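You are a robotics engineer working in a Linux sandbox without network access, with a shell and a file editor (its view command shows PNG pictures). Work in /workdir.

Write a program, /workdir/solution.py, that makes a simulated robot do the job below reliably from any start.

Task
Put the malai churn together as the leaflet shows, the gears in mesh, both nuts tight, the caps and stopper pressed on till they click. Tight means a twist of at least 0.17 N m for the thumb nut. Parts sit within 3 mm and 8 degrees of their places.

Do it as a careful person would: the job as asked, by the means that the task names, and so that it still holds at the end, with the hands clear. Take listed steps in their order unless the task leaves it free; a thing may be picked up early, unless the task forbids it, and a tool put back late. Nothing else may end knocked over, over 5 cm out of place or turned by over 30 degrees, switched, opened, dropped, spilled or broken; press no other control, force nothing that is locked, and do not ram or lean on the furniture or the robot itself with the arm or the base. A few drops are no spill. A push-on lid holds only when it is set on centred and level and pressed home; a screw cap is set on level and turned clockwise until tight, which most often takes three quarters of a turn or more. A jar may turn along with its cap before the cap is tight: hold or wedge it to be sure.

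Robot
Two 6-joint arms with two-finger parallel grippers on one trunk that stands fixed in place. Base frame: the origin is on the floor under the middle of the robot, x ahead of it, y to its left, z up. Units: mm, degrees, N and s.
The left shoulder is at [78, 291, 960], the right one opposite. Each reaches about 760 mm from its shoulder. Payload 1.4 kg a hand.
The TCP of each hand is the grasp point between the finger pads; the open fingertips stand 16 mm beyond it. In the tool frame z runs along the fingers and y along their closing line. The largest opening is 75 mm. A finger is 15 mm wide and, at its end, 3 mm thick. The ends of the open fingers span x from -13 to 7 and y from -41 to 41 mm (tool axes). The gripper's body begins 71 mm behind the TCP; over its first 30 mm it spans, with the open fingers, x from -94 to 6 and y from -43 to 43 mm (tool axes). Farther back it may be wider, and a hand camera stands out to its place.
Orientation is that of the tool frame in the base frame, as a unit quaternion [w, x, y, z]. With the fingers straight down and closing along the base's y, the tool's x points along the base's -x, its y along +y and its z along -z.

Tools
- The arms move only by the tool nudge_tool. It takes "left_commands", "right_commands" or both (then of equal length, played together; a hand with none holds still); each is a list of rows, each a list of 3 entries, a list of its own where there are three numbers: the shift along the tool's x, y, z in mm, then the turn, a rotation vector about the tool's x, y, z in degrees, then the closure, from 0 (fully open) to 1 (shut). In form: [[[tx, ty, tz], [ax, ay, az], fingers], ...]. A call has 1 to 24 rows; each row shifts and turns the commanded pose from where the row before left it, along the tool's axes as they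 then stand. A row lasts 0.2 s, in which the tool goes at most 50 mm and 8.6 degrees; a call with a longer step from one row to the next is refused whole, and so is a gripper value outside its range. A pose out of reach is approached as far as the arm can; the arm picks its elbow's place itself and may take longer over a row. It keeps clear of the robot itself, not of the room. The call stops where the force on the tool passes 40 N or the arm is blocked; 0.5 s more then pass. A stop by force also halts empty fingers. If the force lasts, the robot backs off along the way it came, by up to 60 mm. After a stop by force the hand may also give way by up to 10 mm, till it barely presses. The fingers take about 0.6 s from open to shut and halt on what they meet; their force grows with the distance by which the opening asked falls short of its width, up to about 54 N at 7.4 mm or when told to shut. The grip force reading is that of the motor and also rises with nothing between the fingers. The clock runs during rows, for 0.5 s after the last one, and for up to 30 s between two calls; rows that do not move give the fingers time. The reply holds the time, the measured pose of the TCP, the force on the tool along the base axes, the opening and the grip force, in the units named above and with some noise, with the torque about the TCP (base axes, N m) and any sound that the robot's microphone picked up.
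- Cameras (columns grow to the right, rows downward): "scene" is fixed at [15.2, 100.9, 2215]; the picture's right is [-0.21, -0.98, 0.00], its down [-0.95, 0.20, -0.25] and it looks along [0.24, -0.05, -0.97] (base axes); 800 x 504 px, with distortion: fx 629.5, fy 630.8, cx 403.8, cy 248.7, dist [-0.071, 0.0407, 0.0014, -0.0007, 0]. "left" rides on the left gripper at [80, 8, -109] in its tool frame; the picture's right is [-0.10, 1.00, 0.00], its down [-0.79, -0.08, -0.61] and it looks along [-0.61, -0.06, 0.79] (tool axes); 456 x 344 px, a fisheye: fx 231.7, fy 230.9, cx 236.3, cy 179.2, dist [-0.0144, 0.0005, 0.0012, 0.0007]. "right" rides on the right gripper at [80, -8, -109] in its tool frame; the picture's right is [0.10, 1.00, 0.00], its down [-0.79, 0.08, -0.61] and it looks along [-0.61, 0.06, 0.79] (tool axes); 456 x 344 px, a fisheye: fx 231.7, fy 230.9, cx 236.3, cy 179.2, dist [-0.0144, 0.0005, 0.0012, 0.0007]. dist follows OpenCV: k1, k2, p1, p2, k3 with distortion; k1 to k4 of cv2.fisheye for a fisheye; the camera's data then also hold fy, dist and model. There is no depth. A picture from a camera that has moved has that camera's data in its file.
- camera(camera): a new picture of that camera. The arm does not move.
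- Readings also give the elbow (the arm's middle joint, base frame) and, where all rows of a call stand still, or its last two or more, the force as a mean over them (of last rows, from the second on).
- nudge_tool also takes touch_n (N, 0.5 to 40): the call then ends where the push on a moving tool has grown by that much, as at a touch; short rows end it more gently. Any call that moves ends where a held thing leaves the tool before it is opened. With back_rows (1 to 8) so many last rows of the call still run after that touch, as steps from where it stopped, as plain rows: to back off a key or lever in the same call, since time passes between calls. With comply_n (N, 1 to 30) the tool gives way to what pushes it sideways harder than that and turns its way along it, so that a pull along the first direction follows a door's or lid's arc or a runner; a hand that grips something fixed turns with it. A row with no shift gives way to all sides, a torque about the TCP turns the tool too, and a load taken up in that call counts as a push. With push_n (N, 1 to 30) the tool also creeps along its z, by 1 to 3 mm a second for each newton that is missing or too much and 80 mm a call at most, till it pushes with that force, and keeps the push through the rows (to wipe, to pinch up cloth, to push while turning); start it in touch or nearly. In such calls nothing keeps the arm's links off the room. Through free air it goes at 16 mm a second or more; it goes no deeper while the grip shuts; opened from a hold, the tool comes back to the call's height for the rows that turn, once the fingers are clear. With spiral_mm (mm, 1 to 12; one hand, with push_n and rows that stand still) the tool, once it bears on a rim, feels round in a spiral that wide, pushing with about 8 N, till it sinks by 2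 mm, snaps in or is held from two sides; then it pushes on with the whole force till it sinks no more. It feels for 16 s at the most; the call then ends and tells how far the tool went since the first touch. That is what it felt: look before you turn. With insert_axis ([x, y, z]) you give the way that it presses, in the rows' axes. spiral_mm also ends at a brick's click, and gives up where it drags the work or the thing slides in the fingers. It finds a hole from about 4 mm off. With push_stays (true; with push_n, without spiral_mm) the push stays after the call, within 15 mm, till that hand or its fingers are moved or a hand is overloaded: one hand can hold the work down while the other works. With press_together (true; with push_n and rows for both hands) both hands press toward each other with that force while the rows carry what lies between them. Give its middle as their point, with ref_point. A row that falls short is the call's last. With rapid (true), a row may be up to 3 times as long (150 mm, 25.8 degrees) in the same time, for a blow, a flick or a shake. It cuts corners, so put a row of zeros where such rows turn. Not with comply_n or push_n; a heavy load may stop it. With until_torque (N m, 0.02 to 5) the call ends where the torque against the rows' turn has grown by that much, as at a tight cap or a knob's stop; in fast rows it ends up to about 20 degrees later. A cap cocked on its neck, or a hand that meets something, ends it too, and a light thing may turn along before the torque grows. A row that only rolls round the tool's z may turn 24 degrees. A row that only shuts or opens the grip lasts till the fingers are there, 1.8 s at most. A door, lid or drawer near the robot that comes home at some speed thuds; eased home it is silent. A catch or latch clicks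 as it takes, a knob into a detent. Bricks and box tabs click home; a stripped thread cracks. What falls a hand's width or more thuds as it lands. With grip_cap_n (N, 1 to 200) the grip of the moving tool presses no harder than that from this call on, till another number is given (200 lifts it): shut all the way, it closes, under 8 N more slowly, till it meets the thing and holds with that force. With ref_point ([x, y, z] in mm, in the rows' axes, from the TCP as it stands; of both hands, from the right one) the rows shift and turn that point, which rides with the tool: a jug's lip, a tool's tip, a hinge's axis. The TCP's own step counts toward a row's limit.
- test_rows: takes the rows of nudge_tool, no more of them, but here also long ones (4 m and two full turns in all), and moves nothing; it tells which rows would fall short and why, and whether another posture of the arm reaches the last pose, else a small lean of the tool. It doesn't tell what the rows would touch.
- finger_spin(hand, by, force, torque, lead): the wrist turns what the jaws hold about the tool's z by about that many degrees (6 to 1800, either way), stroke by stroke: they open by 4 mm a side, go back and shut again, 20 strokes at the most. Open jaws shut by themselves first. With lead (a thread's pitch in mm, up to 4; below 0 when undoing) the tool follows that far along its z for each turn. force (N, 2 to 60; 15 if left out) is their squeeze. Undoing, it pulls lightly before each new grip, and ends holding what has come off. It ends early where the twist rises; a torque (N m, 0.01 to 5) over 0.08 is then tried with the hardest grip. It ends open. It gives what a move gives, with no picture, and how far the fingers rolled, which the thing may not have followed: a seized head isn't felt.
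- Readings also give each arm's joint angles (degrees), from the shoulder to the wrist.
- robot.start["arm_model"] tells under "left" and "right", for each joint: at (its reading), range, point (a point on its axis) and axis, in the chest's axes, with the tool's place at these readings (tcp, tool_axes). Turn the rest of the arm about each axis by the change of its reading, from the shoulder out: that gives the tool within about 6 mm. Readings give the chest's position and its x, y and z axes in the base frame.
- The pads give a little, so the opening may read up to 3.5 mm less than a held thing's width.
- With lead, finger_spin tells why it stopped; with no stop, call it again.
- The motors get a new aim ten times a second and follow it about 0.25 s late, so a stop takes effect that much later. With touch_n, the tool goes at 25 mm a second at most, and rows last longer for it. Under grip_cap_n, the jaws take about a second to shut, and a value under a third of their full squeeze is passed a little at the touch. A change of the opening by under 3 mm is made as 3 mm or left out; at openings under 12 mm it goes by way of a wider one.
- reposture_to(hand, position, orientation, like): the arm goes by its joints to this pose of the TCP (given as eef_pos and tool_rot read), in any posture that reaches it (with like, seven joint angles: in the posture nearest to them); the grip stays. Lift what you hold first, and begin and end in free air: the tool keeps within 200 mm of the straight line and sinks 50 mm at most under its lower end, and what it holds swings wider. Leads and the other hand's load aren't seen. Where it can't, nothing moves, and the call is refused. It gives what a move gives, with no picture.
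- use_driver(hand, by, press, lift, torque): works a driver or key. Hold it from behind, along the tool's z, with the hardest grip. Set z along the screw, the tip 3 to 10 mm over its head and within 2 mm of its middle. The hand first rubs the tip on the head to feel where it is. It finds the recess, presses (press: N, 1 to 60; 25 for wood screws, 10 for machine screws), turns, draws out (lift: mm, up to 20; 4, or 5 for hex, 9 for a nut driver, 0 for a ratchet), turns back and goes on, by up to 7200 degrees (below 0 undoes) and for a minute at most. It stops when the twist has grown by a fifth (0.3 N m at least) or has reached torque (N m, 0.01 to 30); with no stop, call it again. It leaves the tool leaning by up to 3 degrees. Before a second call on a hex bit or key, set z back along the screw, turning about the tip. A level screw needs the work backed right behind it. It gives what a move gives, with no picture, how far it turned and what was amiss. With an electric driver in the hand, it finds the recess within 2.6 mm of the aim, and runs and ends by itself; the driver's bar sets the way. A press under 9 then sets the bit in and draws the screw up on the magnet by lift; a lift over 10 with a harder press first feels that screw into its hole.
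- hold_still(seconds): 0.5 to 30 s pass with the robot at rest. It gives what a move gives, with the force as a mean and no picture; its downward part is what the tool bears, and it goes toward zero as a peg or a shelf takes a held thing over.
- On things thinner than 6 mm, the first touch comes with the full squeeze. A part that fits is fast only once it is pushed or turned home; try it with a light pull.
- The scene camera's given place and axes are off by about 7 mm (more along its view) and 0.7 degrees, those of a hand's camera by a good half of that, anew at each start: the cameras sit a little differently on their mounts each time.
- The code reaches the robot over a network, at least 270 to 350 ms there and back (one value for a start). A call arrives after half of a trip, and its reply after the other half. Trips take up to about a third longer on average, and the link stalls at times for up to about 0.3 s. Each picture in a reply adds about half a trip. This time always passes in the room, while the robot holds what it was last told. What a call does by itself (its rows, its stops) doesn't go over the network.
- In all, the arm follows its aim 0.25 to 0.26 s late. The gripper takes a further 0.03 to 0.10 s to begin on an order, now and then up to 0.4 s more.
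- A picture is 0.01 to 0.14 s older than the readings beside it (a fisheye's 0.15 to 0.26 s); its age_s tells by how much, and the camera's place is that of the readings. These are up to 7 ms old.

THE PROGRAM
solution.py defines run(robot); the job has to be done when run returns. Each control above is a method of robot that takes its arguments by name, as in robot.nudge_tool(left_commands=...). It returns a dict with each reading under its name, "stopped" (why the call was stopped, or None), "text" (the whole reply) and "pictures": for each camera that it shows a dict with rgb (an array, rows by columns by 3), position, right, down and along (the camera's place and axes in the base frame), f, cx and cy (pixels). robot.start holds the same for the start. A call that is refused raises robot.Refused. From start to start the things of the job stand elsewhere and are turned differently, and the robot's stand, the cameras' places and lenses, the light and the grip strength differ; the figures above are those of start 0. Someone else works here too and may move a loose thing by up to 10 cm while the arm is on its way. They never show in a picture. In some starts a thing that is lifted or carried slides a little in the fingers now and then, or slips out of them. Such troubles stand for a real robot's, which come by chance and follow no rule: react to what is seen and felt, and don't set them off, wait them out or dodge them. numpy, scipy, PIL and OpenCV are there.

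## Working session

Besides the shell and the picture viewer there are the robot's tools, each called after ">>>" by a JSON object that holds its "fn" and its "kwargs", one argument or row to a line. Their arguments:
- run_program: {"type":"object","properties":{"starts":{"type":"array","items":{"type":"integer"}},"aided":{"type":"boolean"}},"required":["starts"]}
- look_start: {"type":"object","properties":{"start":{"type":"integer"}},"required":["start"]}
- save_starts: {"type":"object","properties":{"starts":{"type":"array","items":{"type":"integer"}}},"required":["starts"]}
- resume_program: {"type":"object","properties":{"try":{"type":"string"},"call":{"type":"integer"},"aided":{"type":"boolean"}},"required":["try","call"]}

Start 0 reads:
clock: 0.0
left_eef_pos: [295.5, 153.8, 980.1]
left_tool_rot: [-0.001, 0.004, 1.0, -0.011]
left_ft_force: [0.1, 0.5, -0.8]
left_wrist_torque: [-0.08, 0.01, 0.02]
left_width: 75.0
left_finger_force: 0.0
left_joint angles: [27.1, 9.0, 0.0, 94.8, 75.7, 88.9, 26.7]
left_elbow: [115.1, 272.1, 1221.1]
right_eef_pos: [265.4, -460.8, 977.0]
right_tool_rot: [-0.007, 0.008, 1.0, 0.002]
right_ft_force: [-0.5, -0.1, 1.0]
right_wrist_torque: [0.01, 0.02, -0.01]
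right_width: 75.0
right_finger_force: 0.1
right_joint angles: [-32.8, 6.1, 0.0, 99.0, 75.6, 90.2, -31.8]
right_elbow: [100.0, -326.1, 1223.0]
chest position: [0.0, 0.1, 960.1]
chest axes: [[1.0, 0.0004, 0.0], [-0.0004, 1.0, 0.0], [0.0, 0.0, 1.0]]
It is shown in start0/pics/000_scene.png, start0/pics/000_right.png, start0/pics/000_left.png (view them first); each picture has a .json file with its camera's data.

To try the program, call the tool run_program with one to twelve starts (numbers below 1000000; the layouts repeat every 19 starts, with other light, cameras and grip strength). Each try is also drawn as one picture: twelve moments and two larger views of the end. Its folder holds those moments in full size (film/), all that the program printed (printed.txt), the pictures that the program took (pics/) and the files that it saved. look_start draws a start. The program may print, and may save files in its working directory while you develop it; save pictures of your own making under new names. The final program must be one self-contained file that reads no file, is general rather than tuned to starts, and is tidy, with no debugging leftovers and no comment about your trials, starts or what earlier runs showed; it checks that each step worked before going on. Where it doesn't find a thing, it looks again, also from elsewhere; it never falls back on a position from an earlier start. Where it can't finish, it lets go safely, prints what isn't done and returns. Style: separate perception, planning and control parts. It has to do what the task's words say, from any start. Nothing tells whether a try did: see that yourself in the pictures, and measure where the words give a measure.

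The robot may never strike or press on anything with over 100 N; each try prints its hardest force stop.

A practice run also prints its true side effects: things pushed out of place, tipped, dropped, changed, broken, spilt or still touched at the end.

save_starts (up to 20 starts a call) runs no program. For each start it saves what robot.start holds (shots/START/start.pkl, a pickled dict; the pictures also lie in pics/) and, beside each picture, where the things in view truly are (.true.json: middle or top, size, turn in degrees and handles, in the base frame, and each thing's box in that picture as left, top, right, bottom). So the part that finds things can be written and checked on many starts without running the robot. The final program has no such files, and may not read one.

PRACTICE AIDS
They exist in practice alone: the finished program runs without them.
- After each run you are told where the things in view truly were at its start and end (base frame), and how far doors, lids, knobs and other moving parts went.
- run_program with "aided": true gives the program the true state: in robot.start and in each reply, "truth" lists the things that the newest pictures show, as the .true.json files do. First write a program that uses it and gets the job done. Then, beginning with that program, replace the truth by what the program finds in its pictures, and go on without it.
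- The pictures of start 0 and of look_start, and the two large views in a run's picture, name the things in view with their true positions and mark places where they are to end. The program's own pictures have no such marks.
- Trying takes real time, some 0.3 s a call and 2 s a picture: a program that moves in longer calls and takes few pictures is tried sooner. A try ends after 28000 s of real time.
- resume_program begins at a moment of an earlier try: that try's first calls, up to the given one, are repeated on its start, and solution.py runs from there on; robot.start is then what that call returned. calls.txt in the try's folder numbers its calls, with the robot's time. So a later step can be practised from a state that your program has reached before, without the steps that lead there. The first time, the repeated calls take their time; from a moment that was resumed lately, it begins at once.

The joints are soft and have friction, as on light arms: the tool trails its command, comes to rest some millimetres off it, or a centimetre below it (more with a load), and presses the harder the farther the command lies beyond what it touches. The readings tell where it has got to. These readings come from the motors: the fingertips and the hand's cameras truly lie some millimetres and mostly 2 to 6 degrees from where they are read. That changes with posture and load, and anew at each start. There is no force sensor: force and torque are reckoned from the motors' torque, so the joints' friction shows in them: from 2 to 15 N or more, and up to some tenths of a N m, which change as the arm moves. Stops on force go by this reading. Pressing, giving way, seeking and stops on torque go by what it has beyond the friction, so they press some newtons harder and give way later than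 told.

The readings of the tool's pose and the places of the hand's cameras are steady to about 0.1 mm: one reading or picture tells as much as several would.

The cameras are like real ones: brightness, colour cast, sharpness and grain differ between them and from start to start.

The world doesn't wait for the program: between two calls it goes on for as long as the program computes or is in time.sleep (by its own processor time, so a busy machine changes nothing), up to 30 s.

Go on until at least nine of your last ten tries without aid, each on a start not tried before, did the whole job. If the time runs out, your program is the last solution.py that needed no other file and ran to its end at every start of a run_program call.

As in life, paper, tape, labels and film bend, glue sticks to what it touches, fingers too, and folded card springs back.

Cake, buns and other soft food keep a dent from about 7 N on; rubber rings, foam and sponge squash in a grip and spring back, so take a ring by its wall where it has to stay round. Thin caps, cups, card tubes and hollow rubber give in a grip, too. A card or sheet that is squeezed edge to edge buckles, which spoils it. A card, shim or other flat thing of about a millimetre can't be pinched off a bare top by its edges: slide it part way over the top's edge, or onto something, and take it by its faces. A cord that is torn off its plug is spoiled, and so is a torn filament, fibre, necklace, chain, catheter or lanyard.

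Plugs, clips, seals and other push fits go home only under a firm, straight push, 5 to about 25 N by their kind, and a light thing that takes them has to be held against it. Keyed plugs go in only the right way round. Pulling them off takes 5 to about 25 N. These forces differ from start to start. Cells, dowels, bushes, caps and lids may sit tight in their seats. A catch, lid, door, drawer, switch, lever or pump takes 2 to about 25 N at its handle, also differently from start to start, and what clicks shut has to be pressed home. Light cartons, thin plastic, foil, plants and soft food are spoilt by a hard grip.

```bash
cd /workdir; ls -laR . | head -60; nproc; free -g; python3 -c "import cv2, numpy, scipy; print(cv2.__version__, numpy.__version__, scipy.__version__)"; python3 --version; pip list 2>/dev/null
```

```text
.:
total 16
drwxr-xr-x  4 agent agent 4096 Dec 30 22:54 .
drwxr-xr-x 22 root  root  4096 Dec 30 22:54 ..
drwxr-xr-x  2 agent agent 4096 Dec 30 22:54 pics
drwxr-xr-x  3 agent agent 4096 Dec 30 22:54 start0

./pics:
total 8
drwxr-xr-x 2 agent agent 4096 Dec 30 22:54 .
drwxr-xr-x 4 agent agent 4096 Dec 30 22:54 ..

./start0:
total 12
drwxr-xr-x 3 agent agent 4096 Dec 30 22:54 .
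drwxr-xr-x 4 agent agent 4096 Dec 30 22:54 ..
drwxr-xr-x 2 agent agent 4096 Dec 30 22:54 pics

./start0/pics:
total 1012
drwxr-xr-x 2 agent agent   4096 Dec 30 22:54 .
drwxr-xr-x 3 agent agent   4096 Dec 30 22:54 ..
-rw-r--r-- 1 agent agent    271 Jan  1  1970 000_left.json
-rw-r--r-- 1 agent agent 228553 Jan  1  1970 000_left.png
-rw-r--r-- 1 agent agent    273 Jan  1  1970 000_right.json
-rw-r--r-- 1 agent agent 252711 Jan  1  1970 000_right.png
-rw-r--r-- 1 agent agent    273 Jan  1  1970 000_scene.json
-rw-r--r-- 1 agent agent 529664 Jan  1  1970 000_scene.png
2
               total        used        free      shared  buff/cache   available
Mem:               3           0           3           0           0           3
Swap:              0           0           0
4.12.0 2.3.5 1.16.1
Python 3.13.15
```

View /workdir/start0/pics/000_scene.png

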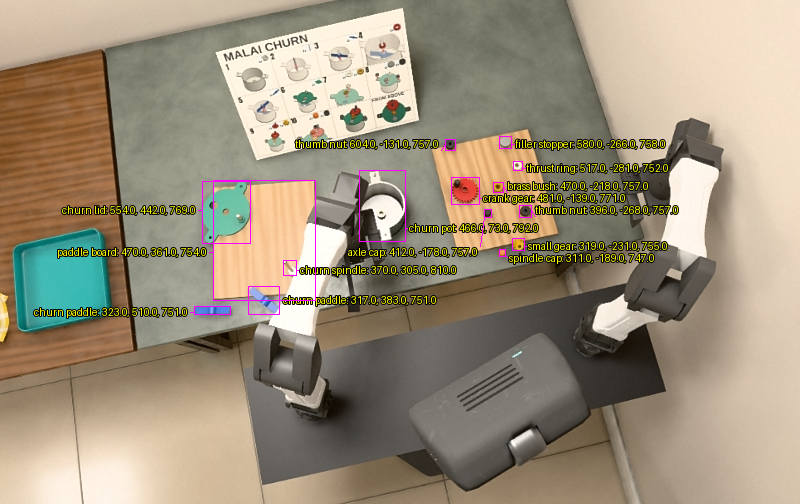

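View /workdir/start0/pics/000_right.png

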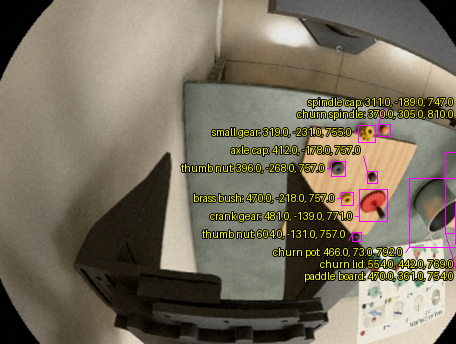

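View /workdir/start0/pics/000_left.png

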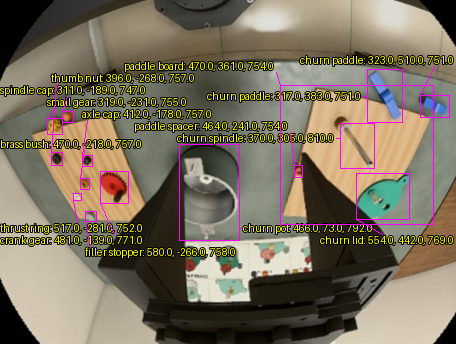

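>>> {"fn": "save_starts", "kwargs": {
  "starts": [0,1,2,3,4,5,6,7,8,9,10,11,12,13,14,15,16,17,18]
}}

```text
shots/0: start.pkl, pics/000_scene.true.json, pics/000_right.true.json, pics/000_left.true.json
shots/1: start.pkl, pics/000_scene.true.json, pics/000_right.true.json, pics/000_left.true.json
shots/2: start.pkl, pics/000_scene.true.json, pics/000_right.true.json, pics/000_left.true.json
shots/3: start.pkl, pics/000_scene.true.json, pics/000_right.true.json, pics/000_left.true.json
shots/4: start.pkl, pics/000_scene.true.json, pics/000_right.true.json, pics/000_left.true.json
shots/5: start.pkl, pics/000_scene.true.json, pics/000_right.true.json, pics/000_left.true.json
shots/6: start.pkl, pics/000_scene.true.json, pics/000_right.true.json, pics/000_left.true.json
shots/7: start.pkl, pics/000_scene.true.json, pics/000_right.true.json, pics/000_left.true.json
shots/8: start.pkl, pics/000_scene.true.json, pics/000_right.true.json, pics/000_left.true.json
shots/9: start.pkl, pics/000_scene.true.json, pics/000_right.true.json, pics/000_left.true.json
shots/10: start.pkl, pics/000_scene.true.json, pics/000_right.true.json, pics/000_left.true.json
shots/11: start.pkl, pics/000_scene.true.json, pics/000_right.true.json, pics/000_left.true.json
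shots/12: start.pkl, pics/000_scene.true.json, pics/000_right.true.json, pics/000_left.true.json
shots/13: start.pkl, pics/000_scene.true.json, pics/000_right.true.json, pics/000_left.true.json
shots/14: start.pkl, pics/000_scene.true.json, pics/000_right.true.json, pics/000_left.true.json
shots/15: start.pkl, pics/000_scene.true.json, pics/000_right.true.json, pics/000_left.true.json
shots/16: start.pkl, pics/000_scene.true.json, pics/000_right.true.json, pics/000_left.true.json
shots/17: start.pkl, pics/000_scene.true.json, pics/000_right.true.json, pics/000_left.true.json
shots/18: start.pkl, pics/000_scene.true.json, pics/000_right.true.json, pics/000_left.true.json
```

```bash
cd /workdir; cat start0/pics/*.json; ls -R shots | head -40
```

```text
{"position": [216.2, 164.9, 1090.4], "right": [0.1047, 0.9943, -0.021], "down": [0.7873, -0.07, 0.6126], "along": [0.6076, -0.0807, -0.7902], "f": 231.7, "cx": 236.3, "cy": 179.2, "fy": 230.9, "dist": [-0.0144, 0.0005, 0.0012, 0.0007], "model": "fisheye", "age_s": 0.216}{"position": [186.7, -467.6, 1087.3], "right": [-0.0807, 0.9967, 0.0038], "down": [0.7958, 0.0622, 0.6024], "along": [0.6001, 0.0517, -0.7983], "f": 231.7, "cx": 236.3, "cy": 179.2, "fy": 230.9, "dist": [-0.0144, 0.0005, 0.0012, 0.0007], "model": "fisheye", "age_s": 0.192}{"position": [15.2, 100.9, 2215.0], "right": [-0.207, -0.9783, 0.0], "down": [-0.9485, 0.2006, -0.2452], "along": [0.2399, -0.0508, -0.9695], "f": 629.5, "cx": 403.8, "cy": 248.7, "fy": 630.8, "dist": [-0.071, 0.0407, 0.0014, -0.0007, 0], "model": "radial", "age_s": 0.027}shots:
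0
1
10
11
12
13
14
15
16
17
18
2
3
4
5
6
7
8
9

shots/0:
pics
start.pkl

shots/0/pics:
000_left.json
000_left.png
000_left.true.json
000_right.json
000_right.png
000_right.true.json
000_scene.json
000_scene.png
000_scene.true.json

shots/1:
pics
start.pkl
```

```bash
cd /workdir; cat shots/0/pics/000_scene.true.json; echo; python3 -c "
import pickle
d=pickle.load(open('shots/0/start.pkl','rb'))
for k,v in d.items():
    if k=='pictures':
        for c,p in v.items():
            print(c,{a:(b if a!='rgb' else b.shape) for a,b in p.items()})
    else: print(k,':',v)
"
```

```text
{"time_s": 0.0, "things": [{"name": "churn pot", "centre": [466.0, 73.0, 792.0], "size": [170.0, 114.0, 104.0], "yaw": 178.0, "tilt": 0, "foot_top_z": [740.0, 844.0], "box": [359, 170, 405, 241]}, {"name": "churn spindle", "centre": [370.0, 305.0, 810.0], "size": [18.0, 18.0, 120.0], "yaw": -98.0, "tilt": 0, "foot_top_z": [750.0, 870.0], "box": [283, 260, 296, 275]}, {"name": "churn paddle", "centre": [317.0, 383.0, 751.0], "size": [90.0, 22.0, 18.0], "yaw": -140.0, "tilt": 90, "foot_top_z": [731.0, 770.0], "box": [248, 286, 279, 314]}, {"name": "churn paddle", "centre": [323.0, 510.0, 751.0], "size": [90.0, 22.0, 18.0], "yaw": -102.0, "tilt": 90, "foot_top_z": [731.0, 770.0], "box": [194, 306, 230, 314]}, {"name": "paddle spacer", "centre": [464.0, 241.0, 754.0], "size": [20.0, 20.0, 8.0], "yaw": 150.0, "tilt": 0, "foot_top_z": [750.0, 758.0]}, {"name": "churn lid", "centre": [554.0, 442.0, 769.0], "size": [172.0, 118.0, 37.0], "yaw": 140.0, "tilt": 0, "foot_top_z": [750.0, 787.0], "box": [202, 181, 250, 243]}, {"name": "brass bush", "centre": [470.0, -218.0, 757.0], "size": [24.0, 24.0, 14.0], "yaw": -141.0, "tilt": 0, "foot_top_z": [750.0, 764.0], "box": [493, 182, 503, 192]}, {"name": "small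 gear", "centre": [319.0, -231.0, 755.0], "size": [27.0, 28.0, 18.0], "yaw": 2.0, "tilt": 39, "foot_top_z": [740.0, 771.0], "box": [512, 238, 524, 250]}, {"name": "thrust ring", "centre": [517.0, -281.0, 752.0], "size": [23.0, 23.0, 4.0], "yaw": -73.0, "tilt": 0, "foot_top_z": [750.0, 754.0], "box": [513, 161, 522, 170]}, {"name": "crank gear", "centre": [481.0, -139.0, 771.0], "size": [66.0, 66.0, 42.0], "yaw": -35.0, "tilt": 0, "foot_top_z": [750.0, 792.0], "box": [451, 177, 479, 204]}, {"name": "axle cap", "centre": [412.0, -178.0, 757.0], "size": [18.0, 18.0, 15.0], "yaw": 89.0, "tilt": 0, "foot_top_z": [750.0, 765.0], "box": [484, 209, 491, 217]}, {"name": "spindle cap", "centre": [311.0, -189.0, 747.0], "size": [16.0, 16.0, 15.0], "yaw": 47.0, "tilt": 0, "foot_top_z": [740.0, 755.0], "box": [499, 249, 505, 256]}, {"name": "filler stopper", "centre": [580.0, -266.0, 758.0], "size": [27.0, 27.0, 16.0], "yaw": -159.0, "tilt": 0, "foot_top_z": [750.0, 766.0], "box": [499, 136, 511, 148]}, {"name": "thumb nut", "centre": [396.0, -268.0, 757.0], "size": [25.0, 25.0, 15.0], "yaw": -164.0, "tilt": 0, "foot_top_z": [750.0, 765.0], "box": [519, 205, 531, 217]}, {"name": "thumb nut", "centre": [604.0, -131.0, 757.0], "size": [25.0, 25.0, 15.0], "yaw": -16.0, "tilt": 0, "foot_top_z": [750.0, 765.0], "box": [445, 139, 455, 150]}, {"name": "paddle board", "centre": [470.0, 361.0, 754.0], "size": [250.0, 280.0, 29.0], "yaw": -98.0, "tilt": 0, "foot_top_z": [740.0, 769.0], "box": [213, 180, 315, 300]}]}
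stopped : None
text : clock: 0.0
left_eef_pos: [295.5, 153.8, 980.1]
left_tool_rot: [-0.001, 0.004, 1.0, -0.011]
left_ft_force: [0.1, 0.5, -0.8]
left_wrist_torque: [-0.08, 0.01, 0.02]
left_width: 75.0
left_finger_force: 0.0
left_joint angles: [27.1, 9.0, 0.0, 94.8, 75.7, 88.9, 26.7]
left_elbow: [115.1, 272.1, 1221.1]
right_eef_pos: [265.4, -460.8, 977.0]
right_tool_rot: [-0.007, 0.008, 1.0, 0.002]
right_ft_force: [-0.5, -0.1, 1.0]
right_wrist_torque: [0.01, 0.02, -0.01]
right_width: 75.0
right_finger_force: 0.1
right_joint angles: [-32.8, 6.1, 0.0, 99.0, 75.6, 90.2, -31.8]
right_elbow: [100.0, -326.1, 1223.0]
chest position: [0.0, 0.1, 960.1]
chest axes: [[1.0, 0.0004, 0.0], [-0.0004, 1.0, 0.0], [0.0, 0.0, 1.0]]
clock : 0.0
left_eef_pos : [295.5, 153.8, 980.1]
left_tool_rot : [-0.001, 0.004, 1.0, -0.011]
left_ft_force : [0.1, 0.5, -0.8]
left_wrist_torque : [-0.08, 0.01, 0.02]
left_width : 75.0
left_finger_force : 0.0
left_joint angles : [27.1, 9.0, 0.0, 94.8, 75.7, 88.9, 26.7]
left_elbow : [115.1, 272.1, 1221.1]
right_eef_pos : [265.4, -460.8, 977.0]
right_tool_rot : [-0.007, 0.008, 1.0, 0.002]
right_ft_force : [-0.5, -0.1, 1.0]
right_wrist_torque : [0.01, 0.02, -0.01]
right_width : 75.0
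right_finger_force : 0.1
right_joint angles : [-32.8, 6.1, 0.0, 99.0, 75.6, 90.2, -31.8]
right_elbow : [100.0, -326.1, 1223.0]
chest position : [0.0, 0.1, 960.1]
chest axes : [[1.0, 0.0004, 0.0], [-0.0004, 1.0, 0.0], [0.0, 0.0, 1.0]]
scene {'position': array([  15.2,  100.9, 2215. ]), 'right': array([-0.207 , -0.9783,  0.    ]), 'down': array([-0.9485,  0.2006, -0.2452]), 'along': array([ 0.2399, -0.0508, -0.9695]), 'f': 629.5, 'cx': 403.8, 'cy': 248.7, 'fy': 630.8, 'dist': array([-0.071 ,  0.0407,  0.0014, -0.0007,  0.    ]), 'model': 'radial', 'age_s': 0.027, 'rgb': (504, 800, 3)}
right {'position': array([ 186.7, -467.6, 1087.3]), 'right': array([-0.0807,  0.9967,  0.0038]), 'down': array([0.7958, 0.0622, 0.6024]), 'along': array([ 0.6001,  0.0517, -0.7983]), 'f': 231.7, 'cx': 236.3, 'cy': 179.2, 'fy': 230.9, 'dist': array([-0.0144,  0.0005,  0.0012,  0.0007]), 'model': 'fisheye', 'age_s': 0.192, 'rgb': (344, 456, 3)}
left {'position': array([ 216.2,  164.9, 1090.4]), 'right': array([ 0.1047,  0.9943, -0.021 ]), 'down': array([ 0.7873, -0.07  ,  0.6126]), 'along': array([ 0.6076, -0.0807, -0.7902]), 'f': 231.7, 'cx': 236.3, 'cy': 179.2, 'fy': 230.9, 'dist': array([-0.0144,  0.0005,  0.0012,  0.0007]), 'model': 'fisheye', 'age_s': 0.216, 'rgb': (344, 456, 3)}
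arm_model : {'left': {'at': [27.1, 9.05, 0.0, 94.8, 75.72, 88.9, 26.67], 'range': [[-148.0, 173.0], [-88.0, 118.0], [0.0, 0.0], [2.0, 175.0], [-88.0, 88.0], [2.0, 178.0], [-118.0, 118.0]], 'point': [[60.0, 300.0, -40.9], [77.8, 290.9, 0.0], [77.8, 290.9, 0.0], [114.7, 272.0, 260.7], [339.3, 157.0, 260.3], [375.0, 138.8, 186.7], [339.7, 156.1, 151.1]], 'axis': [[0.0, 0.0, -1.0], [0.4556, 0.8902, 0.0], [0.0, 0.0, 0.0], [0.4556, 0.8902, 0.0], [0.4556, 0.8902, 0.0], [0.8902, -0.4555, 0.0077], [0.0019, 0.0206, 0.9998]], 'slides': [False, False, False, False, False, False, False], 'tcp': [295.5, 153.7, 20.2], 'tool_axes': [[-1.0, 0.0076, 0.0018], [0.0076, 0.9998, -0.0206], [-0.0019, -0.0206, -0.9998]]}, 'right': {'at': [-32.79, 6.07, 0.0, 99.02, 75.65, 90.25, -31.82], 'range': [[-148.0, 173.0], [-88.0, 118.0], [0.0, 0.0], [2.0, 175.0], [-88.0, 88.0], [2.0, 178.0], [-118.0, 118.0]], 'point': [[60.0, -300.0, -40.9], [76.8, -310.8, 0.0], [76.8, -310.8, 0.0], [100.3, -325.9, 262.5], [312.3, -462.5, 256.7], [344.7, -483.4, 182.2], [311.0, -461.9, 147.4]], 'axis': [[0.0, 0.0, 1.0], [0.5415, 0.8407, 0.0], [0.0, 0.0, 0.0], [0.5415, 0.8407, 0.0], [0.5415, 0.8407, 0.0], [-0.8406, 0.5414, 0.0129], [-0.0132, 0.0033, -0.9999]], 'slides': [False, False, False, False, False, False, False], 'tcp': [265.3, -460.7, 17.0], 'tool_axes': [[-0.9998, 0.0168, 0.0133], [0.0169, 0.9999, 0.0031], [-0.0132, 0.0033, -0.9999]]}}
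```

```bash
cd /workdir; mkdir -p tmp; python3 -c "
import cv2
im=cv2.imread('shots/0/pics/000_scene.png')
c=im[0:170,205:430]
cv2.imwrite('tmp/a.png',cv2.resize(c,None,fx=6,fy=6,interpolation=cv2.INTER_CUBIC))
c=im[110:330,180:580]
cv2.imwrite('tmp/b.png',cv2.resize(c,None,fx=4,fy=4,interpolation=cv2.INTER_CUBIC))
"
```

```text
(no output)
```

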